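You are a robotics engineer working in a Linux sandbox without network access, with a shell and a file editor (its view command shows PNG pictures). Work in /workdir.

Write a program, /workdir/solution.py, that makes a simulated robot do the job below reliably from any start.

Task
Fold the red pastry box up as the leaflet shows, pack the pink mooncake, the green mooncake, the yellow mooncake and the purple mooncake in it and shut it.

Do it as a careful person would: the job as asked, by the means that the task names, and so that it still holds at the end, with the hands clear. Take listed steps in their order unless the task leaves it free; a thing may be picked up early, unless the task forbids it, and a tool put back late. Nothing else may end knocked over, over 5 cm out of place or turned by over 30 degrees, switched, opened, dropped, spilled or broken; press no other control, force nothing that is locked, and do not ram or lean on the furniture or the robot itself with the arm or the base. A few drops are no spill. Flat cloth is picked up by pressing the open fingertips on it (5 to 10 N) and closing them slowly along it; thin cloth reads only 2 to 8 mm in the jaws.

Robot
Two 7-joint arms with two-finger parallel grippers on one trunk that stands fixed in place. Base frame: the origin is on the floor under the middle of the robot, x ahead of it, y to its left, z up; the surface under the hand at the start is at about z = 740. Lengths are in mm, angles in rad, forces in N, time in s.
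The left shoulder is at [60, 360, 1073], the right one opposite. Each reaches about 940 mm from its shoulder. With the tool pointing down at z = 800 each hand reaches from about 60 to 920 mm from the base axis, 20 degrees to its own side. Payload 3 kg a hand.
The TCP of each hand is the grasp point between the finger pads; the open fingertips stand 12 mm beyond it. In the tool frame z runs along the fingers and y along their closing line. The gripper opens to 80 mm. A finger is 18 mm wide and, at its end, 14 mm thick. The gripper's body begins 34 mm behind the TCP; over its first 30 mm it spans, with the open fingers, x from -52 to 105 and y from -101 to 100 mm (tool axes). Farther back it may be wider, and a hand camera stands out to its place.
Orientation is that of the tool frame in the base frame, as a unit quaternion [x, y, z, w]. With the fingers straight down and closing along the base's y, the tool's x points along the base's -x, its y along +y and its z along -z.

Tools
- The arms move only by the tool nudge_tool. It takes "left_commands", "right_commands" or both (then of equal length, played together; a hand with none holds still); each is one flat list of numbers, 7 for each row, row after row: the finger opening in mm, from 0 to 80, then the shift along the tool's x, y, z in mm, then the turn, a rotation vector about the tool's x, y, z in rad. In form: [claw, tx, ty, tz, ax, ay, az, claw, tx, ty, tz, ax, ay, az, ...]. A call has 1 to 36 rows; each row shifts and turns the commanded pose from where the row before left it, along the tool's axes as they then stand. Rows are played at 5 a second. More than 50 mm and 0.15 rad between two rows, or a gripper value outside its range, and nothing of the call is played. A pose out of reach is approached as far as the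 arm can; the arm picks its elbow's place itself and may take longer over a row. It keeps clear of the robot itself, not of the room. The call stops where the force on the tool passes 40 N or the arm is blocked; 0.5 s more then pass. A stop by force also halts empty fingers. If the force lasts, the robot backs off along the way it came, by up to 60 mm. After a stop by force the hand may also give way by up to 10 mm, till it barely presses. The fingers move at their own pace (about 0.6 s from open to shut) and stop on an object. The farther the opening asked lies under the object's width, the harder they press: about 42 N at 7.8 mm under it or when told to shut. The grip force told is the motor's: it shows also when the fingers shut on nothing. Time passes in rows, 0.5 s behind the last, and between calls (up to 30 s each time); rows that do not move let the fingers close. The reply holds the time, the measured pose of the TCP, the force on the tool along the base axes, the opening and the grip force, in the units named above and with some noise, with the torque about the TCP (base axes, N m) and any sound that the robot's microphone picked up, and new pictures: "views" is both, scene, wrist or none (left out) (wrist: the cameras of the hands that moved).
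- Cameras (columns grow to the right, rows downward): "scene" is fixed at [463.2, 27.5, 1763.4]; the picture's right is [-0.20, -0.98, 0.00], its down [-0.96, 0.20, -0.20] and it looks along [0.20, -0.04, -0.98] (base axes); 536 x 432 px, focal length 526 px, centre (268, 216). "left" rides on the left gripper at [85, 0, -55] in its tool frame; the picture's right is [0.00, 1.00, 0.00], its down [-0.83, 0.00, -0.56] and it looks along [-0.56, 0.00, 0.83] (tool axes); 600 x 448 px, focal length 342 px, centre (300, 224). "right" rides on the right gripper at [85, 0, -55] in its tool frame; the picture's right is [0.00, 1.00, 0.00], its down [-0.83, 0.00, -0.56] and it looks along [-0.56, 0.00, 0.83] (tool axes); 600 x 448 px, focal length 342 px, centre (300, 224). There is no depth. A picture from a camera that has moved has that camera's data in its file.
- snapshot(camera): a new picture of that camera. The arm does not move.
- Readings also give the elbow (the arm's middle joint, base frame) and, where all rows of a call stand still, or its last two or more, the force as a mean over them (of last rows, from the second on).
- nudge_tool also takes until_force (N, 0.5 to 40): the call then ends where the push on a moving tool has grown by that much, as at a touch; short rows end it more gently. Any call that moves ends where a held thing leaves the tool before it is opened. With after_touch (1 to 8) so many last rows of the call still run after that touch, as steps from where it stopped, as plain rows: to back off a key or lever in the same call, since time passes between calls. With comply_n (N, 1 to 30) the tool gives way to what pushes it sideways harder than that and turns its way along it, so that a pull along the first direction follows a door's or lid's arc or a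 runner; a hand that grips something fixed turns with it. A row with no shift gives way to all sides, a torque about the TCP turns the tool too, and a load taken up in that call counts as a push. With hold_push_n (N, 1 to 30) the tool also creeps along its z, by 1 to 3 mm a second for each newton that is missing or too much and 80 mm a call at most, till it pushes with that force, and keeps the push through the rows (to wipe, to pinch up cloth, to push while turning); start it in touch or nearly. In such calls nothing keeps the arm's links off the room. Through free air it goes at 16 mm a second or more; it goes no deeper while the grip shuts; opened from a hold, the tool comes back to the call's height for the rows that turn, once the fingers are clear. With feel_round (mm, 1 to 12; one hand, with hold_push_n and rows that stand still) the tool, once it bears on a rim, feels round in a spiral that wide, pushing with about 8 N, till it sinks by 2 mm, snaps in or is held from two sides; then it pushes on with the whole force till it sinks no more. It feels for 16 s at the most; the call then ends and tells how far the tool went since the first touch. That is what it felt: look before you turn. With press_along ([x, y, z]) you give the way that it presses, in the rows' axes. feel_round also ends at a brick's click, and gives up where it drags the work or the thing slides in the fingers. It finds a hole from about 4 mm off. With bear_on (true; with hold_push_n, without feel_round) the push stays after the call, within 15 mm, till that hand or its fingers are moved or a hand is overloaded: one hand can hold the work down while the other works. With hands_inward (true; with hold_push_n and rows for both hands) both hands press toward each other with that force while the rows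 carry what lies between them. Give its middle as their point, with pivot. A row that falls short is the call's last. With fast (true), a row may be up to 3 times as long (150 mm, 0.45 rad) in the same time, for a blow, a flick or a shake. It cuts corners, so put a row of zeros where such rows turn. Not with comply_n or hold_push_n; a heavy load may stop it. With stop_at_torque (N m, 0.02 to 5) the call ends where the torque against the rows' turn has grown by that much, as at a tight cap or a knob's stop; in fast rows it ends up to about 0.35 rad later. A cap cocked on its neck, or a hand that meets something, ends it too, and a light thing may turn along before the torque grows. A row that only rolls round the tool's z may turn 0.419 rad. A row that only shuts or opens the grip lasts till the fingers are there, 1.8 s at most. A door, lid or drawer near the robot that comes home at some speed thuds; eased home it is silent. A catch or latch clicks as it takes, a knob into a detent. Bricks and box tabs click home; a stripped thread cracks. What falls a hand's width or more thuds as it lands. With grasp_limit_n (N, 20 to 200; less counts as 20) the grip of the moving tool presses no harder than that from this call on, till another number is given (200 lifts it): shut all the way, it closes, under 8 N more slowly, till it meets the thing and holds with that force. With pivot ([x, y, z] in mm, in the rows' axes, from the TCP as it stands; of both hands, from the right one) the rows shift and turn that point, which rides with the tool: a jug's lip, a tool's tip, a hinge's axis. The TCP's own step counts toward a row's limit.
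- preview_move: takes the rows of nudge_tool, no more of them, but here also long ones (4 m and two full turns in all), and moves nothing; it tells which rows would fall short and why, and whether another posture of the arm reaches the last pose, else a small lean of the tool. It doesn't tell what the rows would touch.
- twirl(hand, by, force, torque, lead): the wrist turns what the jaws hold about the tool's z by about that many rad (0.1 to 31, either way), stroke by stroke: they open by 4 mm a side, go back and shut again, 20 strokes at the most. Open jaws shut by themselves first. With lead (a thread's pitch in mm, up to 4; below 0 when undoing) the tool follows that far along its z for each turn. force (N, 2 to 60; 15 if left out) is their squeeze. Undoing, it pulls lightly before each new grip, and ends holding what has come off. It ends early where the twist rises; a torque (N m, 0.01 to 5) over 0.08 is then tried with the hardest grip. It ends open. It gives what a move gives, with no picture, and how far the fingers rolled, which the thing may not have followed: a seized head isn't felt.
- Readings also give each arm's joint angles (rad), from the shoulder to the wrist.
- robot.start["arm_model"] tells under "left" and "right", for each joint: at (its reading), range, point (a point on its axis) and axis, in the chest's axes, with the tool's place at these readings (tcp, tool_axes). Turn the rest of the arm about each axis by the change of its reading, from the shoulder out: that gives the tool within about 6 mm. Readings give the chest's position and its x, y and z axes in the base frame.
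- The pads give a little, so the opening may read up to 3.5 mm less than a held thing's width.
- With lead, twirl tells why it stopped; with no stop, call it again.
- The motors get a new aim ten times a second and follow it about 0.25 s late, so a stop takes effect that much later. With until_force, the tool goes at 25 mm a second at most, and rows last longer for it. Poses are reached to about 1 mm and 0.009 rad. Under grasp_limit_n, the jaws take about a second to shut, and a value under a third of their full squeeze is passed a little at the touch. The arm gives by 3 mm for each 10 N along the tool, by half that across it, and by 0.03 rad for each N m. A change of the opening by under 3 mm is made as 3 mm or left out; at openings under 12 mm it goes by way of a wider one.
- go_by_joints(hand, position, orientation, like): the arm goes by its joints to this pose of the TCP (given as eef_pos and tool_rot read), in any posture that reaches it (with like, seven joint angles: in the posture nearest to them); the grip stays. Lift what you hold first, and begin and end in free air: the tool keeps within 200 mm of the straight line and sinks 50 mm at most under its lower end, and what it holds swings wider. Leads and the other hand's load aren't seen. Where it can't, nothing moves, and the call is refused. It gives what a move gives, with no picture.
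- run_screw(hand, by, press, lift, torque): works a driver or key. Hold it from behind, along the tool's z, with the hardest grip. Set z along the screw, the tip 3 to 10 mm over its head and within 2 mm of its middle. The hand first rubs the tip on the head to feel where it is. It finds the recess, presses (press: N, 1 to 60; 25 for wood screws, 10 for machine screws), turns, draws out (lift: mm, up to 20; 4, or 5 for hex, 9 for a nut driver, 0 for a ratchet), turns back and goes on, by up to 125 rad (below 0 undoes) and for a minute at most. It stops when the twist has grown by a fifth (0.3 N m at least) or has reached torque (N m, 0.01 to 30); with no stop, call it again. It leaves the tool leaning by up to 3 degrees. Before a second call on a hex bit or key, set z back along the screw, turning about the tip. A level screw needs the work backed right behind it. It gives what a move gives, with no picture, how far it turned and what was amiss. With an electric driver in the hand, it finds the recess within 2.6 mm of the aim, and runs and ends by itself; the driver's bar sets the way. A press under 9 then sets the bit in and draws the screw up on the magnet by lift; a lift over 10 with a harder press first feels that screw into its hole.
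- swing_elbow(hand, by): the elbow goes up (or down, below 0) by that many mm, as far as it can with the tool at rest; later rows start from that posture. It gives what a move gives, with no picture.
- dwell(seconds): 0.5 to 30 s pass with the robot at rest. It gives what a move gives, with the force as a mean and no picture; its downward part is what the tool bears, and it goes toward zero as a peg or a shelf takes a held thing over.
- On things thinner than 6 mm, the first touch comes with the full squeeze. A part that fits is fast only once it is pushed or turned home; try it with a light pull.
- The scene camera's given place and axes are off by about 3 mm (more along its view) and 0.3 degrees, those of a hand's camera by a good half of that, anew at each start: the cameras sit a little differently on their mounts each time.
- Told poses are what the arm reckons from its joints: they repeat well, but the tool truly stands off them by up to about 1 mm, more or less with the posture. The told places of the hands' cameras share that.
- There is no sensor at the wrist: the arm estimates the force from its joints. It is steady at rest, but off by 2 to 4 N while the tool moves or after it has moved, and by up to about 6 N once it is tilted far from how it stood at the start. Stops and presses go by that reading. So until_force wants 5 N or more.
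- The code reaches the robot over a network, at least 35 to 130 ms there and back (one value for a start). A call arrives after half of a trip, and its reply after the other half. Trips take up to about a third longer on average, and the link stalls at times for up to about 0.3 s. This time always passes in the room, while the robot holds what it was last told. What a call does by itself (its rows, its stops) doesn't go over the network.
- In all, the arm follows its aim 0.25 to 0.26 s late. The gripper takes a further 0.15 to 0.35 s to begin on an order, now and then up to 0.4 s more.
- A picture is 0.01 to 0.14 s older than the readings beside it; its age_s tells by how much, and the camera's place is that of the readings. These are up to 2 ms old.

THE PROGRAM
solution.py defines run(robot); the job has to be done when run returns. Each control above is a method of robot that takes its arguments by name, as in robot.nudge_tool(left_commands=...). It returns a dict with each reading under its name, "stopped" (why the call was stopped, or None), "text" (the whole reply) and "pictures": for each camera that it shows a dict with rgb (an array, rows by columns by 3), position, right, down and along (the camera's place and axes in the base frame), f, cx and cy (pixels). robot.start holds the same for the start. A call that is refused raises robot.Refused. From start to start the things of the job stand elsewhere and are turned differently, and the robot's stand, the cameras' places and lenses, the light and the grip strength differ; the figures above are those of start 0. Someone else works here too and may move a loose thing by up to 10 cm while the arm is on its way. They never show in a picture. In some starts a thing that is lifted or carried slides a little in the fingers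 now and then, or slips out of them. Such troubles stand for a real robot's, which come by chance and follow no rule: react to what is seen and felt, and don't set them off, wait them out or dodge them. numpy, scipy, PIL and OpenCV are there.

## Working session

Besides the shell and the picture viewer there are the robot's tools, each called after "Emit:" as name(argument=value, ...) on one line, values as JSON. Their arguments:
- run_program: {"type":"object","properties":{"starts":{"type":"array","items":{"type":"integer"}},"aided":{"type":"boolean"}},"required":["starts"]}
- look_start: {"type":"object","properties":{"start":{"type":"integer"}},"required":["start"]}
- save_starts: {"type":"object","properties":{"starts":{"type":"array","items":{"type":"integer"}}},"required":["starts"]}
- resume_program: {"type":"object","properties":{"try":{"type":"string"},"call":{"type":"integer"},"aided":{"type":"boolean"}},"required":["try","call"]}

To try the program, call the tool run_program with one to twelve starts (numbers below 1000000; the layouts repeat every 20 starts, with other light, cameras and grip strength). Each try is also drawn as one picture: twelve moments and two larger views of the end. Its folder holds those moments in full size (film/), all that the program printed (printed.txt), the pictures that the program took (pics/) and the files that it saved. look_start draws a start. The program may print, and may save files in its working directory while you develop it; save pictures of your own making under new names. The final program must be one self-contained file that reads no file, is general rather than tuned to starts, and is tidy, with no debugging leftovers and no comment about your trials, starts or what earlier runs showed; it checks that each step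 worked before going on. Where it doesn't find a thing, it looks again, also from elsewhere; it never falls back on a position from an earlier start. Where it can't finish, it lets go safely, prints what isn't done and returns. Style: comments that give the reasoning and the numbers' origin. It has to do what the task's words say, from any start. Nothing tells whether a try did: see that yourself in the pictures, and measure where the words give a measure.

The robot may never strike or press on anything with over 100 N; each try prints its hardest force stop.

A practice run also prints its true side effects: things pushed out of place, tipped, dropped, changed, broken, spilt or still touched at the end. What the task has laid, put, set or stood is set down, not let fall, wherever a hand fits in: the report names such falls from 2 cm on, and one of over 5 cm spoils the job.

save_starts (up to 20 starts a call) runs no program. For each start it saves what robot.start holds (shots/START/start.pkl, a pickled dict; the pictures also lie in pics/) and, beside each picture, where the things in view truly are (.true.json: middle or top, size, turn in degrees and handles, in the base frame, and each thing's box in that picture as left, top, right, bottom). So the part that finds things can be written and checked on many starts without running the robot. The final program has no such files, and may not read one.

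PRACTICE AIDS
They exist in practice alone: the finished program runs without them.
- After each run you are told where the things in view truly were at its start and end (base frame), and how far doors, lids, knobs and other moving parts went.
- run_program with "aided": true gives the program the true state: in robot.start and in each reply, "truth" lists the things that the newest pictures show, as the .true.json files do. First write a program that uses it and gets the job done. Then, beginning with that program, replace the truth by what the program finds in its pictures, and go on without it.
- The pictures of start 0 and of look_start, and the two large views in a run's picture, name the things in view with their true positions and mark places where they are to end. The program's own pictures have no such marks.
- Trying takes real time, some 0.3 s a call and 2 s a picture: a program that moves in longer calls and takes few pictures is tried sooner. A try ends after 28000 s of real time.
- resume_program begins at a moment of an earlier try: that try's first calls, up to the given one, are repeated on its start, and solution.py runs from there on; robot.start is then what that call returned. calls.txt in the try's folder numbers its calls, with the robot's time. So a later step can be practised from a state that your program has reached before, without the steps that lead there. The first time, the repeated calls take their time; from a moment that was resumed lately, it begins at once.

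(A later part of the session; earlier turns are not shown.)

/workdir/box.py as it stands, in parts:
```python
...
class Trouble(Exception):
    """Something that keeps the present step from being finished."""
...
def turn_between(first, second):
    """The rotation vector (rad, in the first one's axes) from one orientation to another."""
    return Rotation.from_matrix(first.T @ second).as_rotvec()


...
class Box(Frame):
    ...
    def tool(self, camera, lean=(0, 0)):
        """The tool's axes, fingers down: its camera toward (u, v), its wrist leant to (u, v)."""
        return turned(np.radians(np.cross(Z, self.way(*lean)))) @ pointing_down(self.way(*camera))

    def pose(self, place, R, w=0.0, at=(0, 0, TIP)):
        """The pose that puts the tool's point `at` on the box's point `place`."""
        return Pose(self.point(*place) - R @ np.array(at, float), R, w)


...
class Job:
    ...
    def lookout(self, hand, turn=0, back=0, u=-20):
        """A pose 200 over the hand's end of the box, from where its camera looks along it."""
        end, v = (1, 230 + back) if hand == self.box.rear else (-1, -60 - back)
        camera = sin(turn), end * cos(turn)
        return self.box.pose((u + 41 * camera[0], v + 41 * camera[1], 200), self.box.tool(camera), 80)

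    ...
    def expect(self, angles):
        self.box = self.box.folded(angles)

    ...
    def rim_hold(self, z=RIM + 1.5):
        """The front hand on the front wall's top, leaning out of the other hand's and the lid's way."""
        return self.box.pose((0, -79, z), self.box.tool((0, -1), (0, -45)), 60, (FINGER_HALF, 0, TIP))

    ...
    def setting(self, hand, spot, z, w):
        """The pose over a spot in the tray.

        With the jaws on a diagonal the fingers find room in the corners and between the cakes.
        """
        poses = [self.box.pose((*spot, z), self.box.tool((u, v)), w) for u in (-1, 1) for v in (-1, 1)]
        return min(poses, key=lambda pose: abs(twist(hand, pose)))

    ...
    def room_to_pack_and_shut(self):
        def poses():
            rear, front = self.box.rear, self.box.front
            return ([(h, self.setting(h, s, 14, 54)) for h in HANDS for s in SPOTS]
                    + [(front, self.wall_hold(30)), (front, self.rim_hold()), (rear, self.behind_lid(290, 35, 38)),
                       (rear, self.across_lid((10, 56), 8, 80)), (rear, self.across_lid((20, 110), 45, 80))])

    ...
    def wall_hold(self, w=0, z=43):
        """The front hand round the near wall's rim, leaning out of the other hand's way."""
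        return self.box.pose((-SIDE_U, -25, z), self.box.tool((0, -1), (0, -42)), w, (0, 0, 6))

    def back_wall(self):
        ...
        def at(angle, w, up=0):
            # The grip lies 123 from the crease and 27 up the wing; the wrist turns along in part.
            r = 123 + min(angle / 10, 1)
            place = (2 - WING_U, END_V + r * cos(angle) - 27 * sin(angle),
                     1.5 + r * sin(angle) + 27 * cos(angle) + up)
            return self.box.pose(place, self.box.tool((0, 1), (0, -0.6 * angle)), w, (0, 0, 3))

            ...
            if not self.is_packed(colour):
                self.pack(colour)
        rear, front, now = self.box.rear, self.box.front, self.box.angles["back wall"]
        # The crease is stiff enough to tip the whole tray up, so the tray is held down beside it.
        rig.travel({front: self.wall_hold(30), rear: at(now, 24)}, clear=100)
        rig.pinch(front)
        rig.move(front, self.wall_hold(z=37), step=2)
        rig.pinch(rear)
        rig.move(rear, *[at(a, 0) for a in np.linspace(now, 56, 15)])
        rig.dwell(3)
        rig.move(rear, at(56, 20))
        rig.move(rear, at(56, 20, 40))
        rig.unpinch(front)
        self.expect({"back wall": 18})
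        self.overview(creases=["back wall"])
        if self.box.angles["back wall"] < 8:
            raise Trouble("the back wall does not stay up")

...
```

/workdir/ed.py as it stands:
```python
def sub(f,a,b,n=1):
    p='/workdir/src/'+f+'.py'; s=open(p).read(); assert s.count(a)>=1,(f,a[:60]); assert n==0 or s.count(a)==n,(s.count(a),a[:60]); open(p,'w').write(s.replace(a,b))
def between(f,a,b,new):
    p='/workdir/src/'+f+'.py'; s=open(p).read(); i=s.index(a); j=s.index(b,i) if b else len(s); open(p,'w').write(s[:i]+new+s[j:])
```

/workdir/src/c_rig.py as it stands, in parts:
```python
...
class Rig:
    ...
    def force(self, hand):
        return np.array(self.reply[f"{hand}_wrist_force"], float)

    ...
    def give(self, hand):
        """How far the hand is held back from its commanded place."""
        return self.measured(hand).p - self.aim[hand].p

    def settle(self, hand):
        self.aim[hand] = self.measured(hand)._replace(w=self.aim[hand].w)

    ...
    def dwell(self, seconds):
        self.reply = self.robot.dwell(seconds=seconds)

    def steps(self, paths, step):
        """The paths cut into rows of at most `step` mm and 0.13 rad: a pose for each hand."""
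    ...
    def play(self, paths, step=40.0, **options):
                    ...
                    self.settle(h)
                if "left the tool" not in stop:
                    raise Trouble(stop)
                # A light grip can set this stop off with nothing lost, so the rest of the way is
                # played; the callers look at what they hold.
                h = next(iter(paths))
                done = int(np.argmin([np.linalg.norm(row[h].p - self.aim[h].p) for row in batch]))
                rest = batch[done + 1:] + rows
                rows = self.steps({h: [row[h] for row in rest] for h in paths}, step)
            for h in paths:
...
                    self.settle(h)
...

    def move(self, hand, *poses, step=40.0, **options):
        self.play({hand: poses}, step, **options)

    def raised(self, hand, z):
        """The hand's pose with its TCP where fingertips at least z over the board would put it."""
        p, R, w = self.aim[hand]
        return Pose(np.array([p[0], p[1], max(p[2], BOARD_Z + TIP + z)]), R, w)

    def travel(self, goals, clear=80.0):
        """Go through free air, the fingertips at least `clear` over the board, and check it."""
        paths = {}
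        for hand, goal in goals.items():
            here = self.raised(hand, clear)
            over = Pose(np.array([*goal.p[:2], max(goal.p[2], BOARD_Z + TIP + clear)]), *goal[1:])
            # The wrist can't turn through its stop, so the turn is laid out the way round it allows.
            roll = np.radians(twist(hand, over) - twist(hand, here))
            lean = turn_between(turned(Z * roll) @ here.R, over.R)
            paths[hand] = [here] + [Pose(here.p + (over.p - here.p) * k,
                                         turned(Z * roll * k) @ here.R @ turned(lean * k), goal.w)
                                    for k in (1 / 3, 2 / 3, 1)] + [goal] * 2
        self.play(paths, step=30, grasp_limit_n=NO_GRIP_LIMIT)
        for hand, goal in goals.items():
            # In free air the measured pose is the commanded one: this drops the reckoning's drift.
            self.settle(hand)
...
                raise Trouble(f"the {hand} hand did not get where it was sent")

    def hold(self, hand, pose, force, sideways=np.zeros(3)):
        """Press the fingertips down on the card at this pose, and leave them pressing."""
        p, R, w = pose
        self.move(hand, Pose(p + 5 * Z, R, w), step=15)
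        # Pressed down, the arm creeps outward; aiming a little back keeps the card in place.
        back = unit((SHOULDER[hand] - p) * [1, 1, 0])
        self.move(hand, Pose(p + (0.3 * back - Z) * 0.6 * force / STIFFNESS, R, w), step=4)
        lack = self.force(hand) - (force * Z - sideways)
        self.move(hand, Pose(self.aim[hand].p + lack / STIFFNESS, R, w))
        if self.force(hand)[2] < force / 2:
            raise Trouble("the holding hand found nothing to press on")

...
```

Emit:
resume_program(try="076_start115", call=470, aided=true)

```text
start 115: the program ran to its end; ended at 979 s after 77 calls; force stops 0; side effects: none; picture: runs/079_start115/film.png
truly, at the start (base frame, mm): red pastry box middle [642.0, 33.0, 750.0], turned -180.0 degrees; pink mooncake middle [688.0, 290.0, 760.0], turned -124.0 degrees; red pastry box inside top [642.0, 31.0, 752.0], turned -180.0 degrees; green mooncake middle [683.0, -448.0, 758.0], turned 163.0 degrees; yellow mooncake middle [790.0, 296.0, 760.0], turned -77.0 degrees; purple mooncake middle [765.0, -447.0, 759.0], turned -51.0 degrees; red pastry box right lid wing middle [550.0, -182.0, 750.0], turned to 0.0 degrees (shut 90.0, open 0.0); red pastry box lid flap middle [642.0, -277.0, 750.0], turned to 0.0 degrees (shut 90.0, open 0.0); red pastry box lid middle [642.0, -178.0, 750.0], turned to 0.0 degrees (shut 90.0, open 0.0); red pastry box right back ear middle [539.0, -75.0, 750.0], turned to 0.0 degrees (shut 90.0, open 0.0); red pastry box inner wall middle [642.0, 200.0, 750.0], turned to 0.0 degrees (shut 90.0, open 0.0); red pastry box wall top middle [642.0, 171.0, 750.0], turned to 0.0 degrees (shut 90.0, open 0.0); red pastry box front wall middle [642.0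, 141.0, 750.0], turned to -0.0 degrees (shut 90.0, open 0.0); red pastry box back wall middle [642.0, -75.0, 750.0], turned to -0.0 degrees (shut 90.0, open 0.0); red pastry box left lid wing middle [735.0, -182.0, 750.0], turned to 0.0 degrees (shut 90.0, open 0.0); red pastry box left front ear middle [745.0, 140.0, 750.0], turned to -0.0 degrees (shut 90.0, open 0.0)
truly, at the end (base frame, mm): red pastry box middle [572.0, 110.0, 750.0], turned -179.0 degrees; pink mooncake middle [598.0, 137.0, 763.0], turned -106.0 degrees; red pastry box inside top [572.0, 109.0, 752.0], turned -179.0 degrees; green mooncake middle [600.0, 79.0, 763.0], turned 124.0 degrees; yellow mooncake middle [545.0, 134.0, 763.0], turned -71.0 degrees; purple mooncake middle [545.0, 77.0, 763.0], turned -100.0 degrees; red pastry box lid flap middle [579.0, -176.0, 811.0], turned to 72.7 degrees (shut 90.0, open 0.0); red pastry box wall top middle [571.0, 189.0, 803.0], turned to 90.6 degrees (shut 90.0, open 0.0); red pastry box right side middle [496.0, 109.0, 777.0], turned to 90.3 degrees (shut 90.0, open 0.0); red pastry box inner wall middle [571.0, 185.0, 777.0], turned to 88.6 degrees (shut 90.0, open 0.0); red pastry box front wall middle [570.0, 192.0, 777.0], turned to 89.5 degrees (shut 90.0, open 0.0); red pastry box right back ear middle [527.0, 32.0, 777.0], turned to 91.7 degrees (shut 90.0, open 0.0); red pastry box right lid wing middle [505.0, -100.0, 797.0], turned to 90.8 degrees (shut 90.0, open 0.0); red pastry box left side middle [649.0, 112.0, 777.0], turned to 90.4 degrees (shut 90.0, open 0.0); red pastry box left back ear middle [621.0, 35.0, 777.0], turned to 93.0 degrees (shut 90.0, open 0.0); red pastry box lid middle [577.0, -98.0, 776.0], turned to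 -2.8 degrees (shut 90.0, open 0.0)
truly, parts that move: red pastry box right lid wing turns from 90 (shut) to 0 (open) degrees: 0 at the start, 0 to 165.4 on the way, 90.8 at the end; red pastry box lid flap turns from 90 (shut) to 0 (open) degrees: 0 at the start, -0.1 to 128.8 on the way, 72.7 at the end; red pastry box lid turns from 90 (shut) to 0 (open) degrees: 0 at the start, -7.3 to 1.6 on the way, -2.8 at the end; red pastry box right back ear turns from 90 (shut) to 0 (open) degrees: 0 at the start, -48.7 to 158.3 on the way, 91.7 at the end; red pastry box inner wall turns from 90 (shut) to 0 (open) degrees: 0 at the start, 0 to 109.3 on the way, 88.6 at the end; red pastry box wall top turns from 90 (shut) to 0 (open) degrees: 0 at the start, 0 to 97.6 on the way, 90.6 at the end; red pastry box front wall turns from 90 (shut) to 0 (open) degrees: -0 at the start, -0.3 to 90.6 on the way, 89.5 at the end; red pastry box back wall turns from 90 (shut) to 0 (open) degrees: -0 at the start, -2.3 to 44.7 on the way, 13 at the end
the back wall: the right hand did not get where it was sent
the back wall: the right hand did not get where it was sent
the back wall: the right hand did not get where it was sent
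the back wall: the right hand did not get where it was sent
```

```bash
cd /workdir && W=170 ./lg | head -90
```

```text
/workdir/runs/079_start115/
STEP 15 the back wall call 470
471 travel<overview:617 t839 l e0,0,0 F-1,1,-1 r e0,1,1 F-1,-2,2 | IW=89 WT=91 FW=90 rFE=90 lFE=90 rBE=92 lBE=93 FL=73 rS=91 lS=90 box=567,110,750,180,t0 pi=593,134,763,t
472 overview<back_wall:863 t0 left | 
473 overview<back_wall:863 t0 right | 
FIT moved 0.1 err 1.2,-1.2,-0.2 back wall -0(-999)
474 travel<back_wall:617 t845 l e-1,-1,0 F0,0,-2 r e2,0,-2 F-1,-2,2 | rW=97
475 pinch<back_wall:641 t848 l e-1,-1,0 F0,1,-2 w2.9/20.3 | 
476 back_wall:1380 t849 l e-1,-1,6 F-4,1,14 w2.9/20.4 | 
477 pinch<back_wall:641 t852 (l e0,-1,6 F-4,2,15 r e0,1,1 F-2,-1,5 w2.9/20.7 | rW=90 pi=594,137,763,t0
478 back_wall:1382 t855 (l e1,-1,6 F-3,1,16 r e-1,-29,-16 F0,-3,-1 w2.9/20.0 | LID=-6 BW=45 gr=596,78,763,t0
479 dwell<back_wall:551 t859 (l e1,-1,6 F-2,1,15 | 
480 back_wall:1384 t860 (l e1,-1,6 F-2,1,15 r e0,-28,-15 F1,1,2 | LID=-3 BW=12
481 back_wall:1385 t861 (l e1,-1,6 F-2,1,14 r e0,-34,-15 F1,0,2 | 
482 unpinch<back_wall:649 t862 l e-1,-1,0 F-1,1,-2 w2.9/20.3 | 
483 unpinch<back_wall:650 t863 l e-1,-1,0 F-1,1,-2 | box=569,110,750,180,t0
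484 unpinch<back_wall:651 t864 l e-1,-1,0 F-1,0,-2 | 
485 travel<overview:617 t869 l e0,-1,1 F-2,0,-2 r e-1,-49,-53 F1,1,2 | 
PRINT the back wall: the right hand did not get where it was sent
486 let_go:1476 t870 l e0,-1,0 F-2,1,-2 | 
487 let_go:1477 t871 l e0,-1,0 F-2,1,-2 | 
488 let_go:1476 t872 r e1,1,0 F1,0,1 | 
489 let_go:1477 t873 r e1,1,0 F1,0,1 | 
490 travel<overview:617 t875 l e0,-1,0 F-2,0,-2 r e1,1,0 F0,0,-2 | 
491 overview<back_wall:863 t0 left | 
492 overview<back_wall:863 t0 right | 
FIT moved 1.9 err 1.0,-0.8,-0.1 back wall 11(12)
493 travel<back_wall:617 t881 l e0,0,0 F-1,0,-1 r e-1,1,0 F1,0,2 | 
494 pinch<back_wall:641 t883 l e-1,-1,0 F-1,0,-2 w2.9/18.6 | 
495 back_wall:1380 t885 l e0,-1,6 F-4,1,17 w2.9/19.6 | 
496 pinch<back_wall:641 t887 (l e0,-1,6 F-3,1,16 r e0,1,0 F0,-1,2 w2.9/20.4 | pu=542,77,763,t0
497 back_wall:1382 t890 (l e0,-1,6 F-1,-1,15 r e0,-29,-16 F-2,-3,2 w2.9/20.9 | LID=-7 BW=44
498 dwell<back_wall:551 t893 (l e0,-1,6 F-1,0,15 | 
499 back_wall:1384 t894 (l e0,-1,6 F-1,0,15 r e0,-28,-14 F-1,-1,2 | LID=-3 BW=12
500 back_wall:1385 t895 (l e0,-1,6 F-1,0,15 r e0,-34,-15 F0,1,2 | 
501 unpinch<back_wall:649 t896 l e0,-1,0 F-2,2,1 w2.9/19.3 | ye=543,134,763,t0
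502 unpinch<back_wall:650 t898 l e0,-1,0 F-1,0,-2 | 
503 unpinch<back_wall:651 t899 l e-1,-1,0 F-1,0,-1 | 
504 travel<overview:617 t903 l e-1,-2,0 F-2,-1,-2 r e1,-49,-54 F2,0,-1 | 
PRINT the back wall: the right hand did not get where it was sent
505 let_go:1476 t905 l e-1,0,0 F-1,-1,-2 | 
506 let_go:1477 t906 l e-1,0,0 F-1,-1,-2 | 
507 let_go:1476 t907 r e1,1,0 F2,-1,-1 | 
508 let_go:1477 t908 r e1,1,0 F2,-1,-1 | 
509 travel<overview:617 t910 l e-1,-1,0 F-2,1,1 r e0,0,0 F0,0,2 | 
510 overview<back_wall:863 t0 left | 
511 overview<back_wall:863 t0 right | 
FIT moved 1.4 err 1.3,-1.0,-0.1 back wall 11(12)
512 travel<back_wall:617 t916 l e0,-1,0 F0,0,0 r e0,1,-1 F-1,-1,1 | 
513 pinch<back_wall:641 t918 l e-1,-1,0 F0,0,0 w2.9/20.8 | 
514 back_wall:1380 t920 l e-1,-1,6 F-2,-2,18 w2.9/20.7 | 
515 pinch<back_wall:641 t922 (l e0,-1,6 F-2,-1,17 r e0,0,0 F1,1,1 w2.9/20.6 | box=571,111,750,181,t0
516 back_wall:1382 t925 (l e0,-1,6 F-1,-1,17 r e0,-29,-15 F-2,0,-1 w2.9/20.9 | LID=-7 BW=45 pi=597,137,763,t0 gr=599,79,763,t0
517 dwell<back_wall:551 t929 (l e0,-1,6 F-1,-1,17 | 
518 back_wall:1384 t930 (l e0,-1,6 F-1,-1,17 r e0,-28,-15 F0,1,1 | LID=-3 BW=13
519 back_wall:1385 t931 (l e0,-1,6 F-1,-1,16 r e0,-34,-15 F-1,-1,1 | 
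520 unpinch<back_wall:649 t932 l e0,-1,0 F0,1,0 w2.9/20.3 | 
521 unpinch<back_wall:650 t933 l e-1,-1,0 F0,1,0 | 
522 unpinch<back_wall:651 t934 l e-1,-1,0 F1,0,-1 | 
523 travel<overview:617 t939 l e-2,0,0 F-2,1,-1 r e1,-49,-53 F1,1,0 | 
PRINT the back wall: the right hand did not get where it was sent
524 let_go:1476 t940 l e0,-1,0 F-2,-1,-1 | 
525 let_go:1477 t941 l e0,-1,0 F-2,-1,-1 | 
526 let_go:1476 t942 r e0,1,0 F0,1,0 | 
527 let_go:1477 t943 r e0,1,0 F0,1,0 | 
528 travel<overview:617 t945 l e-1,-1,0 F-2,3,-1 r e1,1,0 F0,-1,2 | 
529 overview<back_wall:863 t0 left | 
530 overview<back_wall:863 t0 right | 
FIT moved 1.6 err 0.9,-0.6,-0.2 back wall 12(13)
531 travel<back_wall:617 t951 l e-2,0,0 F-1,0,-1 r e0,0,-1 F0,0,0 | 
532 pinch<back_wall:641 t954 l e0,-1,0 F-1,0,-1 w2.9/20.0 | 
533 back_wall:1380 t955 l e-1,0,6 F-8,3,15 w2.9/20.8 | 
534 pinch<back_wall:641 t958 (l e0,0,6 F-6,3,18 r e0,1,1 F-1,1,0 w2.9/20.7 | pu=545,78,763,t0
535 back_wall:1382 t960 (l e0,0,6 F-4,3,18 r e1,-28,-15 F-2,-4,2 w2.9/20.2 | LID=-5 BW=44
536 dwell<back_wall:551 t964 (l e0,0,6 F-4,2,18 | 
537 back_wall:1384 t965 (l e0,0,6 F-4,2,18 r e0,-27,-15 F0,0,2 | LID=-3 BW=13
538 back_wall:1385 t966 (l e0,0,6 F-4,2,17 r e1,-34,-16 F-1,1,1 | 
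539 unpinch<back_wall:649 t967 l e-1,0,0 F-3,0,0 w2.9/20.9 | 
540 unpinch<back_wall:650 t968 l e-1,-1,0 F-1,0,-1 | 
541 unpinch<back_wall:651 t970 l e-1,0,0 F-1,0,-2 | 
542 travel<overview:617 t974 l e-1,0,0 F-1,0,0 r e1,-48,-54 F0,1,1 | 
PRINT the back wall: the right hand did not get where it was sent
543 let_go:1476 t976 l e0,-1,0 F-3,0,-1 | 
544 let_go:1477 t976 l e0,-1,0 F-3,0,-1 | 
545 let_go:1476 t978 r e0,1,0 F1,1,2 | 
546 let_go:1477 t979 r e0,1,0 F1,1,2 | 
FAILED the back wall
547  t0 scene | 
the back wall: the right hand did not get where it was sent
the back wall: the right hand did not get where it was sent
```

```bash
cd /workdir && cat > /tmp/e3.py <<'EOF'
from ed import *
sub('f_pack','self.box.pose((-SIDE_U, 10, z), self.box.tool((0, -1), (0, -40))','self.box.pose((-SIDE_U, -25, z), self.box.tool((0, -1), (0, -42))')
sub('c_rig','''                rows = self.steps({h: [row[h] for row in rest] for h in paths}, step)
''','''                rows = self.steps({h: [row[h] for row in rest] for h in paths}, step)
            for h in paths:
                # A lag that no force explains means that the arm could not go there.
                if np.linalg.norm(self.give(h)) > 8 + np.linalg.norm(self.force(h)) / 1.5:
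                    self.settle(h)
                    raise Trouble(f"the {h} hand did not get where it was sent")
''')
between('c_rig','''        for hand, goal in goals.items():
            if (np.linalg.norm(self.give(hand)) > 8''','''    def hold(self''','''        for hand, goal in goals.items():
            # In free air the measured pose is the commanded one: this drops the reckoning's drift.
            self.settle(hand)
            if (np.linalg.norm(self.aim[hand].p - goal.p) > 8
                    or np.linalg.norm(turn_between(goal.R, self.aim[hand].R)) > 0.06):
                raise Trouble(f"the {hand} hand did not get where it was sent")

''')
sub('f_pack','''            return ([(h, self.setting(h, s, 14, 54)) for h in HANDS for s in SPOTS]
                    + [(front, self.rim_hold()), ''','''            return ([(h, self.setting(h, s, 14, 54)) for h in HANDS for s in SPOTS]
                    + [(front, self.wall_hold(30)), (front, self.rim_hold()), ''')
EOF
python3 /tmp/e3.py && ./mk
```

```text
(no output)
```

Emit:
resume_program(try="076_start115", call=470, aided=true)

```text
start 115: the program ran to its end; ended at 988 s after 76 calls; force stops 0; side effects: none; picture: runs/080_start115/film.png
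truly, at the start (base frame, mm): red pastry box middle [642.0, 33.0, 750.0], turned -180.0 degrees; pink mooncake middle [688.0, 290.0, 760.0], turned -124.0 degrees; red pastry box inside top [642.0, 31.0, 752.0], turned -180.0 degrees; green mooncake middle [683.0, -448.0, 758.0], turned 163.0 degrees; yellow mooncake middle [790.0, 296.0, 760.0], turned -77.0 degrees; purple mooncake middle [765.0, -447.0, 759.0], turned -51.0 degrees; red pastry box right lid wing middle [550.0, -182.0, 750.0], turned to 0.0 degrees (shut 90.0, open 0.0); red pastry box lid flap middle [642.0, -277.0, 750.0], turned to 0.0 degrees (shut 90.0, open 0.0); red pastry box lid middle [642.0, -178.0, 750.0], turned to 0.0 degrees (shut 90.0, open 0.0); red pastry box right back ear middle [539.0, -75.0, 750.0], turned to 0.0 degrees (shut 90.0, open 0.0); red pastry box inner wall middle [642.0, 200.0, 750.0], turned to 0.0 degrees (shut 90.0, open 0.0); red pastry box wall top middle [642.0, 171.0, 750.0], turned to 0.0 degrees (shut 90.0, open 0.0); red pastry box front wall middle [642.0, 141.0, 750.0], turned to -0.0 degrees (shut 90.0, open 0.0); red pastry box back wall middle [642.0, -75.0, 750.0], turned to -0.0 degrees (shut 90.0, open 0.0); red pastry box left lid wing middle [735.0, -182.0, 750.0], turned to 0.0 degrees (shut 90.0, open 0.0); red pastry box left front ear middle [745.0, 140.0, 750.0], turned to -0.0 degrees (shut 90.0, open 0.0)
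truly, at the end (base frame, mm): red pastry box middle [572.0, 111.0, 750.0], turned -179.0 degrees; pink mooncake middle [598.0, 136.0, 763.0], turned -107.0 degrees; red pastry box inside top [572.0, 109.0, 752.0], turned -179.0 degrees; green mooncake middle [599.0, 79.0, 763.0], turned 123.0 degrees; yellow mooncake middle [545.0, 135.0, 763.0], turned -72.0 degrees; purple mooncake middle [544.0, 78.0, 763.0], turned -100.0 degrees; red pastry box lid flap middle [577.0, -172.0, 824.0], turned to 72.8 degrees (shut 90.0, open 0.0); red pastry box wall top middle [570.0, 189.0, 803.0], turned to 90.6 degrees (shut 90.0, open 0.0); red pastry box right side middle [495.0, 109.0, 777.0], turned to 90.0 degrees (shut 90.0, open 0.0); red pastry box inner wall middle [570.0, 185.0, 777.0], turned to 88.6 degrees (shut 90.0, open 0.0); red pastry box front wall middle [570.0, 193.0, 777.0], turned to 89.5 degrees (shut 90.0, open 0.0); red pastry box right back ear middle [526.0, 33.0, 777.0], turned to 91.7 degrees (shut 90.0, open 0.0); red pastry box right lid wing middle [504.0, -96.0, 804.0], turned to 90.5 degrees (shut 90.0, open 0.0); red pastry box left side middle [648.0, 112.0, 777.0], turned to 90.4 degrees (shut 90.0, open 0.0); red pastry box left back ear middle [620.0, 35.0, 777.0], turned to 93.0 degrees (shut 90.0, open 0.0); red pastry box lid middle [576.0, -96.0, 784.0], turned to -2.3 degrees (shut 90.0, open 0.0)
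truly, parts that move: red pastry box right lid wing turns from 90 (shut) to 0 (open) degrees: 0 at the start, 0 to 97.3 on the way, 90.5 at the end; red pastry box lid flap turns from 90 (shut) to 0 (open) degrees: 0 at the start, 0 to 73.1 on the way, 72.8 at the end; red pastry box lid turns from 90 (shut) to 0 (open) degrees: 0 at the start, -7.8 to 0 on the way, -2.3 at the end; red pastry box right back ear turns from 90 (shut) to 0 (open) degrees: 0 at the start, 0 to 91.7 on the way, 91.7 at the end; red pastry box inner wall turns from 90 (shut) to 0 (open) degrees: 0 at the start, 0 to 88.6 on the way, 88.6 at the end; red pastry box wall top turns from 90 (shut) to 0 (open) degrees: 0 at the start, 0 to 90.6 on the way, 90.6 at the end; red pastry box front wall turns from 90 (shut) to 0 (open) degrees: -0 at the start, -0 to 89.5 on the way, 89.5 at the end; red pastry box back wall turns from 90 (shut) to 0 (open) degrees: -0 at the start, -0 to 56.7 on the way, 16.1 at the end
the back wall: the right hand did not get where it was sent
the back wall: the right hand did not get where it was sent
the back wall: the left hand did not get where it was sent
the back wall: the right hand did not get where it was sent
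```

```bash
cd /workdir && W=150 ./lg | grep -v "t0 left\|t0 right" | head -64
```

```text
/workdir/runs/080_start115/
STEP 15 the back wall call 470
471 travel<overview:622 t839 l e-1,0,0 F-1,0,-1 r e0,1,1 F0,-1,1 | IW=89 WT=91 FW=90 rW=97 rBE=92 lBE=93 FL=73 rS=91 lS=90 box=567,110,750,180,t0 pi=5
FIT moved 0.1 err 1.3,-1.2,-0.2 back wall -0(0)
474 travel<back_wall:622 t845 l e0,-1,0 F0,0,-1 r e1,1,-1 F-1,-1,1 | lW=96
475 pinch<back_wall:645 t848 l e-1,-1,0 F0,0,-1 w2.9/20.2 | 
476 back_wall:1384 t849 l e0,-1,6 F-4,1,14 w2.9/20.1 | 
477 pinch<back_wall:645 t852 (l e0,-1,6 F-3,0,13 r e0,0,0 F0,-1,1 w2.9/20.3 | rW=90
478 back_wall:1386 t856 (l e1,-1,6 F-1,-2,13 r e0,-7,-3 F0,-2,0 w2.9/20.1 | LID=-8 BW=57 box=569,109,751,181,t0 gr=596,77,764,t0
479 dwell<back_wall:551 t859 (l e1,-1,6 F-1,-1,13 | 
480 back_wall:1388 t860 (l e1,-1,6 F-1,0,14 r e0,-6,-2 F1,0,4 | LID=-2 BW=16
481 back_wall:1389 t861 (l e1,-1,6 F-1,0,14 r e-1,-7,-2 F0,0,1 | 
482 unpinch<back_wall:653 t862 l e-1,-1,0 F-1,0,-1 w2.9/20.6 | 
483 unpinch<back_wall:654 t863 l e-1,-1,0 F-1,0,-1 | 
484 unpinch<back_wall:655 t866 l e-1,-1,0 F0,1,-3 | 
485 travel<overview:622 t870 l e-1,-2,0 F-2,0,-2 r e-1,-12,-11 F1,0,0 | 
PRINT the back wall: the right hand did not get where it was sent
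486 let_go:1480 t872 l e0,-2,0 F-1,0,-1 | 
487 let_go:1481 t872 l e0,-2,0 F-1,0,-1 | 
488 let_go:1480 t874 r e0,1,0 F1,0,0 | 
489 let_go:1481 t875 r e0,1,0 F1,0,0 | 
490 travel<overview:622 t876 l e-1,-1,0 F0,-2,-1 r e0,1,0 F1,1,2 | 
FIT moved 1.8 err 1.1,-0.8,-0.0 back wall 15(16)
493 travel<back_wall:622 t882 l e-2,-1,0 F-2,0,-2 r e-1,1,1 F-1,2,1 | 
494 pinch<back_wall:645 t885 l e0,-1,0 F-2,0,-2 w2.9/19.1 | 
495 back_wall:1384 t886 l e-1,-1,6 F-6,0,19 w2.9/19.3 | 
496 pinch<back_wall:645 t888 (l e-1,-1,6 F-4,0,19 r e0,0,0 F-3,0,1 w2.9/20.3 | 
497 back_wall:1386 t892 (l e0,-1,6 F-2,0,19 r e1,-5,-2 F-3,-3,2 w2.9/20.4 | LID=-5 BW=55 box=569,111,750,181,t0 pi=595,137,763,t0 pu=542,78,763,t0
498 dwell<back_wall:551 t895 (l e0,-1,6 F-2,0,19 | 
499 back_wall:1388 t896 (l e0,-1,6 F-2,0,19 r e1,-4,-2 F-1,0,2 | LID=-2 BW=16
500 back_wall:1389 t897 (l e0,-1,6 F-2,1,18 r e1,-4,-2 F1,0,3 | 
501 unpinch<back_wall:653 t898 l e0,-1,0 F0,0,-1 w2.9/19.7 | ye=543,134,763,t0
502 unpinch<back_wall:654 t900 l e0,-1,0 F0,0,-1 | 
503 unpinch<back_wall:655 t901 l e-1,-1,-1 F-1,0,-2 | 
504 travel<overview:622 t906 l e-1,-2,0 F-3,0,-1 r e2,-8,-7 F0,0,-1 | 
PRINT the back wall: the right hand did not get where it was sent
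505 let_go:1480 t907 l e-1,-2,0 F-1,1,-2 | 
506 let_go:1481 t908 l e-1,-2,0 F-1,1,-2 | 
507 let_go:1480 t909 r e1,1,-1 F0,0,-1 | 
508 let_go:1481 t910 r e1,1,-1 F0,0,-1 | 
509 travel<overview:622 t912 l e-1,-2,0 F-2,1,0 r e0,2,0 F0,-1,1 | 
FIT moved 0.6 err 1.0,-1.0,-0.2 back wall 15(16)
512 travel<back_wall:622 t918 l e-1,1,0 F-1,1,-1 r e0,-1,0 F-2,-1,2 | 
513 pinch<back_wall:645 t920 l e0,-1,0 F-1,1,-1 w2.9/20.9 | 
514 back_wall:1384 t922 l e0,1,6 F-7,4,19 w2.9/20.9 | box=569,109,750,180,t0
515 pinch<back_wall:645 t924 (l e0,0,6 F-4,3,20 r e0,1,0 F-3,-1,1 w2.9/20.6 | 
516 back_wall:1386 t928 (l e0,0,6 F-2,1,18 r e0,-3,-1 F-4,-3,2 w2.9/20.4 | BW=56
517 dwell<back_wall:551 t932 (l e1,0,6 F-2,1,19 | box=571,110,750,181,t0
518 back_wall:1388 t933 (l e1,0,6 F-2,1,19 r e0,-1,-1 F-2,-1,3 | BW=16
519 back_wall:1389 t934 (l e0,0,6 F-2,2,19 r e0,-1,-1 F-2,2,2 | 
520 unpinch<back_wall:653 t935 l e-1,-1,0 F0,0,0 w2.9/20.2 | 
521 unpinch<back_wall:654 t936 l e0,-1,0 F-1,-1,0 | 
522 unpinch<back_wall:655 t938 l e0,-1,0 F-1,1,-1 | 
523 travel<overview:622 t940 l e-35,-2,-157 F-1,1,-1 r e-29,225,-112 F-1,1,2 | 
PRINT the back wall: the left hand did not get where it was sent
524 let_go:1480 t941 l e-1,-1,0 F-1,2,-3 | 
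525 let_go:1481 t942 l e-1,-1,0 F-2,1,-1 | 
526 let_go:1480 t948 r e-229,-59,-85 F0,1,2 | 
527 travel<overview:622 t953 l e0,0,0 F-1,0,-2 r e1,1,1 F-1,1,1 | 
FIT moved 1.2 err 1.1,-1.3,-0.3 back wall 15(16)
530 travel<back_wall:622 t959 l e-1,-1,0 F0,0,0 r e0,0,0 F0,-1,2 | 
531 pinch<back_wall:645 t961 l e-1,-1,0 F0,0,0 w2.9/20.7 | 
532 back_wall:1384 t963 l e-1,-1,6 F-2,-3,19 w2.9/20.5 | 
533 pinch<back_wall:645 t966 (l e0,-1,6 F-1,-3,19 r e0,1,0 F-2,1,2 w2.9/21.5 | 
```

```bash
cd /workdir && cat > /tmp/e4.py <<'EOF'
from ed import *
sub('f_pack','self.box.pose((-SIDE_U, -25, z), self.box.tool((0, -1), (0, -42))','self.box.pose((-SIDE_U, -25, z), self.box.tool((0, -1), (0, -46))')
sub('f_pack','(0, -0.6 * angle)','(0, -0.55 * angle)')
sub('f_pack','''np.linspace(now, 56, 15)])
        rig.dwell(3)
        rig.move(rear, at(56, 20))
        rig.move(rear, at(56, 20, 40))
''','''np.linspace(now, 54, 15)])
        rig.dwell(3)
        rig.move(rear, at(54, 20))
        rig.move(rear, at(54, 20, 40))
        rig.travel({rear: self.lookout(rear)})
''')
sub('f_pack','self.expect({"back wall": 18})','self.expect({"back wall": 15})')
sub('f_pack','self.box.angles["back wall"] < 8','self.box.angles["back wall"] < 10')
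sub('c_rig','''            here = self.raised(hand, clear)
''','''            # In free air the measured pose is the commanded one: this drops the reckoning's drift.
            self.settle(hand)
            here = self.raised(hand, clear)
''')
sub('c_rig','''        for hand, goal in goals.items():
            # In free air the measured pose is the commanded one: this drops the reckoning's drift.
            self.settle(hand)
            if (''','''        for hand, goal in goals.items():
            self.settle(hand)
            if (''')
EOF
python3 /tmp/e4.py && ./mk
```

```text
(no output)
```

Emit:
resume_program(try="076_start115", call=470, aided=true)

```text
start 115: the program ran to its end; ended at 944 s after 55 calls; force stops 0; side effects: none; picture: runs/081_start115/film.png
truly, at the start (base frame, mm): red pastry box middle [642.0, 33.0, 750.0], turned -180.0 degrees; pink mooncake middle [688.0, 290.0, 760.0], turned -124.0 degrees; red pastry box inside top [642.0, 31.0, 752.0], turned -180.0 degrees; green mooncake middle [683.0, -448.0, 758.0], turned 163.0 degrees; yellow mooncake middle [790.0, 296.0, 760.0], turned -77.0 degrees; purple mooncake middle [765.0, -447.0, 759.0], turned -51.0 degrees; red pastry box right lid wing middle [550.0, -182.0, 750.0], turned to 0.0 degrees (shut 90.0, open 0.0); red pastry box lid flap middle [642.0, -277.0, 750.0], turned to 0.0 degrees (shut 90.0, open 0.0); red pastry box lid middle [642.0, -178.0, 750.0], turned to 0.0 degrees (shut 90.0, open 0.0); red pastry box right back ear middle [539.0, -75.0, 750.0], turned to 0.0 degrees (shut 90.0, open 0.0); red pastry box inner wall middle [642.0, 200.0, 750.0], turned to 0.0 degrees (shut 90.0, open 0.0); red pastry box wall top middle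 [642.0, 171.0, 750.0], turned to 0.0 degrees (shut 90.0, open 0.0); red pastry box front wall middle [642.0, 141.0, 750.0], turned to -0.0 degrees (shut 90.0, open 0.0); red pastry box back wall middle [642.0, -75.0, 750.0], turned to -0.0 degrees (shut 90.0, open 0.0); red pastry box left lid wing middle [735.0, -182.0, 750.0], turned to 0.0 degrees (shut 90.0, open 0.0); red pastry box left front ear middle [745.0, 140.0, 750.0], turned to -0.0 degrees (shut 90.0, open 0.0)
truly, at the end (base frame, mm): red pastry box wall top middle [568.0, 189.0, 803.0], turned to 90.6 degrees (shut 90.0, open 0.0); red pastry box front wall middle [568.0, 192.0, 777.0], turned to 89.5 degrees (shut 90.0, open 0.0); red pastry box inner wall middle [568.0, 185.0, 777.0], turned to 88.6 degrees (shut 90.0, open 0.0); red pastry box lid flap middle [568.0, 180.0, 775.0], turned to 85.1 degrees (shut 90.0, open 0.0); red pastry box lid middle [569.0, 103.0, 800.0], turned to 94.7 degrees (shut 90.0, open 0.0); red pastry box right lid wing middle [497.0, 105.0, 780.0], turned to 90.5 degrees (shut 90.0, open 0.0); red pastry box right side middle [492.0, 110.0, 777.0], turned to 89.9 degrees (shut 90.0, open 0.0); red pastry box left lid wing middle [639.0, 106.0, 780.0], turned to 95.2 degrees (shut 90.0, open 0.0); red pastry box left side middle [645.0, 111.0, 777.0], turned to 90.4 degrees (shut 90.0, open 0.0); maple pastry board middle [643.0, -61.0, 744.0], turned -90.0 degrees; red pastry box back wall middle [570.0, 28.0, 777.0], turned to 87.8 degrees (shut 90.0, open 0.0); pastry box leaflet middle [944.0, -14.0, 873.0], turned -88.0 degrees
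truly, parts that move: red pastry box right lid wing turns from 90 (shut) to 0 (open) degrees: 0 at the start, 0 to 97.3 on the way, 90.5 at the end; red pastry box lid flap turns from 90 (shut) to 0 (open) degrees: 0 at the start, 0 to 105.4 on the way, 85.1 at the end; red pastry box lid turns from 90 (shut) to 0 (open) degrees: 0 at the start, -8.6 to 94.7 on the way, 94.7 at the end; red pastry box right back ear turns from 90 (shut) to 0 (open) degrees: 0 at the start, 0 to 91.7 on the way, 89.5 at the end; red pastry box inner wall turns from 90 (shut) to 0 (open) degrees: 0 at the start, 0 to 88.6 on the way, 88.6 at the end; red pastry box wall top turns from 90 (shut) to 0 (open) degrees: 0 at the start, 0 to 90.7 on the way, 90.6 at the end; red pastry box front wall turns from 90 (shut) to 0 (open) degrees: -0 at the start, -0 to 89.5 on the way, 89.5 at the end; red pastry box back wall turns from 90 (shut) to 0 (open) degrees: -0 at the start, -0 to 90.5 on the way, 87.8 at the end
```

```bash
cd /workdir && W=150 ./lg | grep -v "t0 left\|t0 right" | head -64
```

```text
/workdir/runs/081_start115/
STEP 15 the back wall call 470
471 travel<overview:624 t839 l e-1,0,0 F0,1,-1 r e0,1,1 F0,-2,2 | IW=89 WT=91 FW=90 rW=97 rBE=92 lBE=93 FL=73 rS=91 lS=90 box=567,110,750,180,t0 pi=59
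FIT moved 0.1 err 1.3,-1.2,-0.2 back wall -0(0)
474 travel<back_wall:624 t845 l e-1,-1,1 F-1,1,0 r e1,1,-1 F-2,0,1 | lW=96
475 pinch<back_wall:646 t848 l e-1,-1,0 F-1,0,0 w2.9/20.2 | 
476 back_wall:1385 t850 l e-1,-1,6 F-6,3,19 w2.9/20.9 | 
477 pinch<back_wall:646 t852 (l e0,-1,6 F-5,2,17 r e0,1,1 F-2,-1,2 w2.9/20.3 | rW=91
478 back_wall:1387 t857 (l e0,-1,6 F-1,-1,17 r e0,0,1 F-2,-2,-2 w2.9/20.6 | LID=-9 BW=59 box=569,110,751,181,t0 gr=596,77,763,t0
479 dwell<back_wall:551 t860 (l e0,-1,6 F-1,0,16 | 
480 back_wall:1389 t861 (l e0,-1,6 F-1,0,16 r e1,1,1 F0,-2,2 | LID=-2 BW=16
481 back_wall:1390 t862 (l e0,-1,5 F0,-1,16 r e0,1,1 F0,0,2 | 
482 travel<back_wall:624 t865 (l e0,-1,5 F-1,0,16 r e1,0,1 F0,1,1 | 
483 unpinch<back_wall:654 t866 l e0,-1,0 F-1,2,2 w2.9/20.4 | 
484 unpinch<back_wall:655 t867 l e-1,-1,-1 F-1,0,0 | 
485 unpinch<back_wall:656 t869 l e-1,0,0 F-1,1,-3 | 
486 travel<overview:624 t873 l e0,0,0 F-2,1,-1 r e1,0,0 F0,1,1 | 
FIT moved 1.9 err 1.1,-0.9,-0.1 back wall 16(16)
STEP 16 shutting the lid call 488
489 travel<pin:624 t879 l e-1,0,0 F0,2,-2 r e0,1,0 F1,-1,0 | 
490 hold<pin:634 t880 l e-1,0,0 F0,-1,0 | 
491 hold<pin:637 t881 l e1,-1,5 F-3,0,14 | 
492 hold<pin:639 t882 l e2,-1,8 F-2,0,22 | 
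FIT moved 0.9 err 0.5,-1.5,-0.3 
494 travel<raise_lid:624 t884 (l e2,-1,8 F-2,0,22 r e1,1,0 F0,-1,1 | 
495 travel<raise_lid:624 t887 (l e2,-1,8 F-2,0,22 r e0,1,0 F2,-1,0 | 
496 raise_lid<shut:1404 t888 (l e2,-1,8 F-1,0,22 r e1,1,-1 F0,-1,1 | 
497 raise_lid<shut:1404 t888 (l e2,-1,8 F-2,0,22 r e0,1,0 F2,-2,-1 | 
498 raise_lid<shut:1404 t889 (l e2,-1,8 F-2,0,22 r e0,1,-1 F2,-2,-1 | 
499 raise_lid<shut:1404 t890 (l e2,-1,8 F-1,0,21 r e1,0,0 F2,-1,-1 | 
500 raise_lid<shut:1404 t891 (l e2,-1,8 F-1,0,22 r e1,0,0 F1,0,-2 | 
501 raise_lid<shut:1404 t892 (l e2,-1,8 F-2,0,22 r e0,0,0 F2,-1,-2 | 
502 raise_lid<shut:1404 t893 (l e2,-1,8 F-2,0,22 r e1,1,0 F0,-2,-1 | 
503 raise_lid<shut:1404 t894 (l e2,-1,8 F-1,0,22 r e1,1,0 F1,-2,0 | FL=76
504 raise_lid<shut:1404 t894 (l e2,-1,8 F-1,0,22 r e0,0,0 F1,-2,-1 | 
505 raise_lid<shut:1404 t895 (l e2,-1,8 F-2,0,22 r e1,-2,0 F3,-5,0 | 
506 raise_lid<shut:1423 t899 (l e2,-1,8 F-1,0,22 r e0,1,0 F3,-3,0 | FL=73 LID=8
507 raise_lid<shut:1425 t902 (l e2,-1,8 F-1,0,22 r e-1,1,0 F2,0,1 | LID=49 BW=90
508 lower_lid<shut:1446 t906 (l e2,0,8 F-2,0,23 r e0,0,0 F3,-1,-1 | 
509 lower_lid<shut:1447 t908 (l e2,0,8 F-1,0,22 r e0,1,0 F1,-1,0 | 
510 lower_lid<shut:1448 t910 (l e2,0,8 F-1,0,22 r e0,1,0 F0,-2,1 | LID=56
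511 lower_lid<shut:1449 t912 l e-1,-1,0 F0,0,-2 | 
512 lower_lid<shut:1450 t915 r e0,1,-1 F2,0,2 | LID=70
513 lower_lid<shut:1452 t918 l e0,0,0 F-1,4,-1 | FL=105 LID=74 BW=86
514 lower_lid<shut:1453 t920 l e0,-1,0 F-1,0,0 r e0,0,0 F1,-1,2 | LID=80
515 lower_lid<shut:1455 t921 r e0,0,0 F1,-2,1 w79.8/0.7 | rBE=90 lBE=90 LID=84
516 lower_lid<shut:1456 t924 l e0,-1,0 F-1,0,-1 | FL=93
517 lower_lid<shut:1457 t926 r e0,1,-1 F0,-1,2 | FL=85 LID=95
518 dwell<lower_lid:551 t930 | 
519 lower_lid<shut:1459 t932 r e-1,1,-1 F-1,0,0 | 
520 lower_lid<shut:1460 t933 r e0,1,-1 F2,0,0 | 
521 dwell<shut:551 t939 | 
522 travel<look:624 t943 l e-1,-1,0 F-1,-1,-1 r e0,-1,-2 F1,0,0 | 
FIT moved 1.1 err 1.5,-2.1,-0.0 lid 97(95)
DONE
525  t0 scene | 
```

```bash
cd /workdir && W=170 F=74 ./st 076_start110 5 30 | grep -v "t0 left\|t0 right"; ls runs/076_start110/s*.pkl | tail -5
```

```text
/workdir/runs/076_start110
237 seat_tabs<front_wall:1144 t411 l e-1,1,0 F1,-1,0 w15.8/18.7 | IW=98 WT=74 box=488,243,753,180,t1
238 seat_tabs<front_wall:1145 t413 l e0,0,0 F1,-1,0 w24.1/1.2 | IW=91 WT=71 FW=88 box=489,246,751,180,t0
239 seat_tabs<front_wall:1146 t414 l e-1,0,0 F2,0,0 w24.1/1.2 | box=489,251,809,180,t12
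240 travel<look:623 t418 l e0,0,0 F2,0,0 r e0,0,0 F1,-1,0 | IW=64 WT=52 FW=51 rFE=87 lFE=86 lS=88 box=478,256,750,173,t0
241 travel<look:624 t419 l e0,0,0 F1,0,0 r e0,0,0 F1,0,0 | 
FIT moved 19.3 err -0.9,0.1,-0.3 front wall 51(51)
PRINT the front wall: the front wall's tabs did not take
244 let_go:1462 t421 l e-1,0,0 F2,0,1 | 
245 let_go:1463 t422 l e-1,0,0 F2,0,0 | 
246 let_go:1462 t423 r e1,0,0 F1,-1,0 | 
247 let_go:1463 t424 r e1,0,0 F1,-1,0 | 
248 travel<overview:623 t427 l e0,0,1 F1,-1,0 r e0,1,1 F0,-1,0 | 
249 travel<overview:624 t428 l e0,0,1 F0,-1,-1 r e0,1,0 F0,0,0 | 
FIT moved 0.9 err 0.0,0.3,-0.4 
PLAN None lack 0.0 []
252 travel<front_wall:623 t434 l e0,-1,0 F1,0,0 r e1,-1,-1 F1,-1,0 | 
253 travel<front_wall:624 t435 l e-1,-1,0 F1,-1,0 r e1,-1,-1 F0,-2,0 | lBE=80
254 front_wall:1085 t436 r e1,1,0 F1,-2,0 w2.9/25.6 | 
255 front_wall:1086 t438 r e1,1,5 F-1,-3,8 w2.9/26.7 | 
FIT moved 1.0 err -0.9,0.3,0.2 front wall 52(51) wall top 25(52)
257 travel<front_wall:623 t442 l e0,0,0 F1,0,2 (r e1,1,5 F1,0,9 | 
258 travel<front_wall:624 t443 l e-1,-1,6 F-6,-1,20 (r e1,1,5 F1,-2,8 | IW=66 WT=55
260 front_wall:1103 t447 l e-1,-1,-6 F2,1,3 (r e1,1,5 F1,-3,8 | IW=64
261 front_wall:1105 t448 l e1,4,38 F2,0,5 (the readings are from  | IW=58 WT=63 FW=46 box=480,256,751,172,t0
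PRINT the front wall: stopped in row 4 (left hand): the force on the tool passed its limit at 52 N (the readings are from after the stop); the commanded pose is now the m
262 let_go:1462 t450 l e-1,0,-1 F1,1,2 | 
263 let_go:1463 t451 l e-1,0,-1 F2,-1,0 | WT=53
264 let_go:1462 t453 r e0,0,-1 F0,-2,0 | lS=88
265 let_go:1463 t455 r e0,1,-1 F2,-2,0 | 
runs/076_start110/s256.pkl
runs/076_start110/s269.pkl
runs/076_start110/s274.pkl
runs/076_start110/s287.pkl
runs/076_start110/s292.pkl
```

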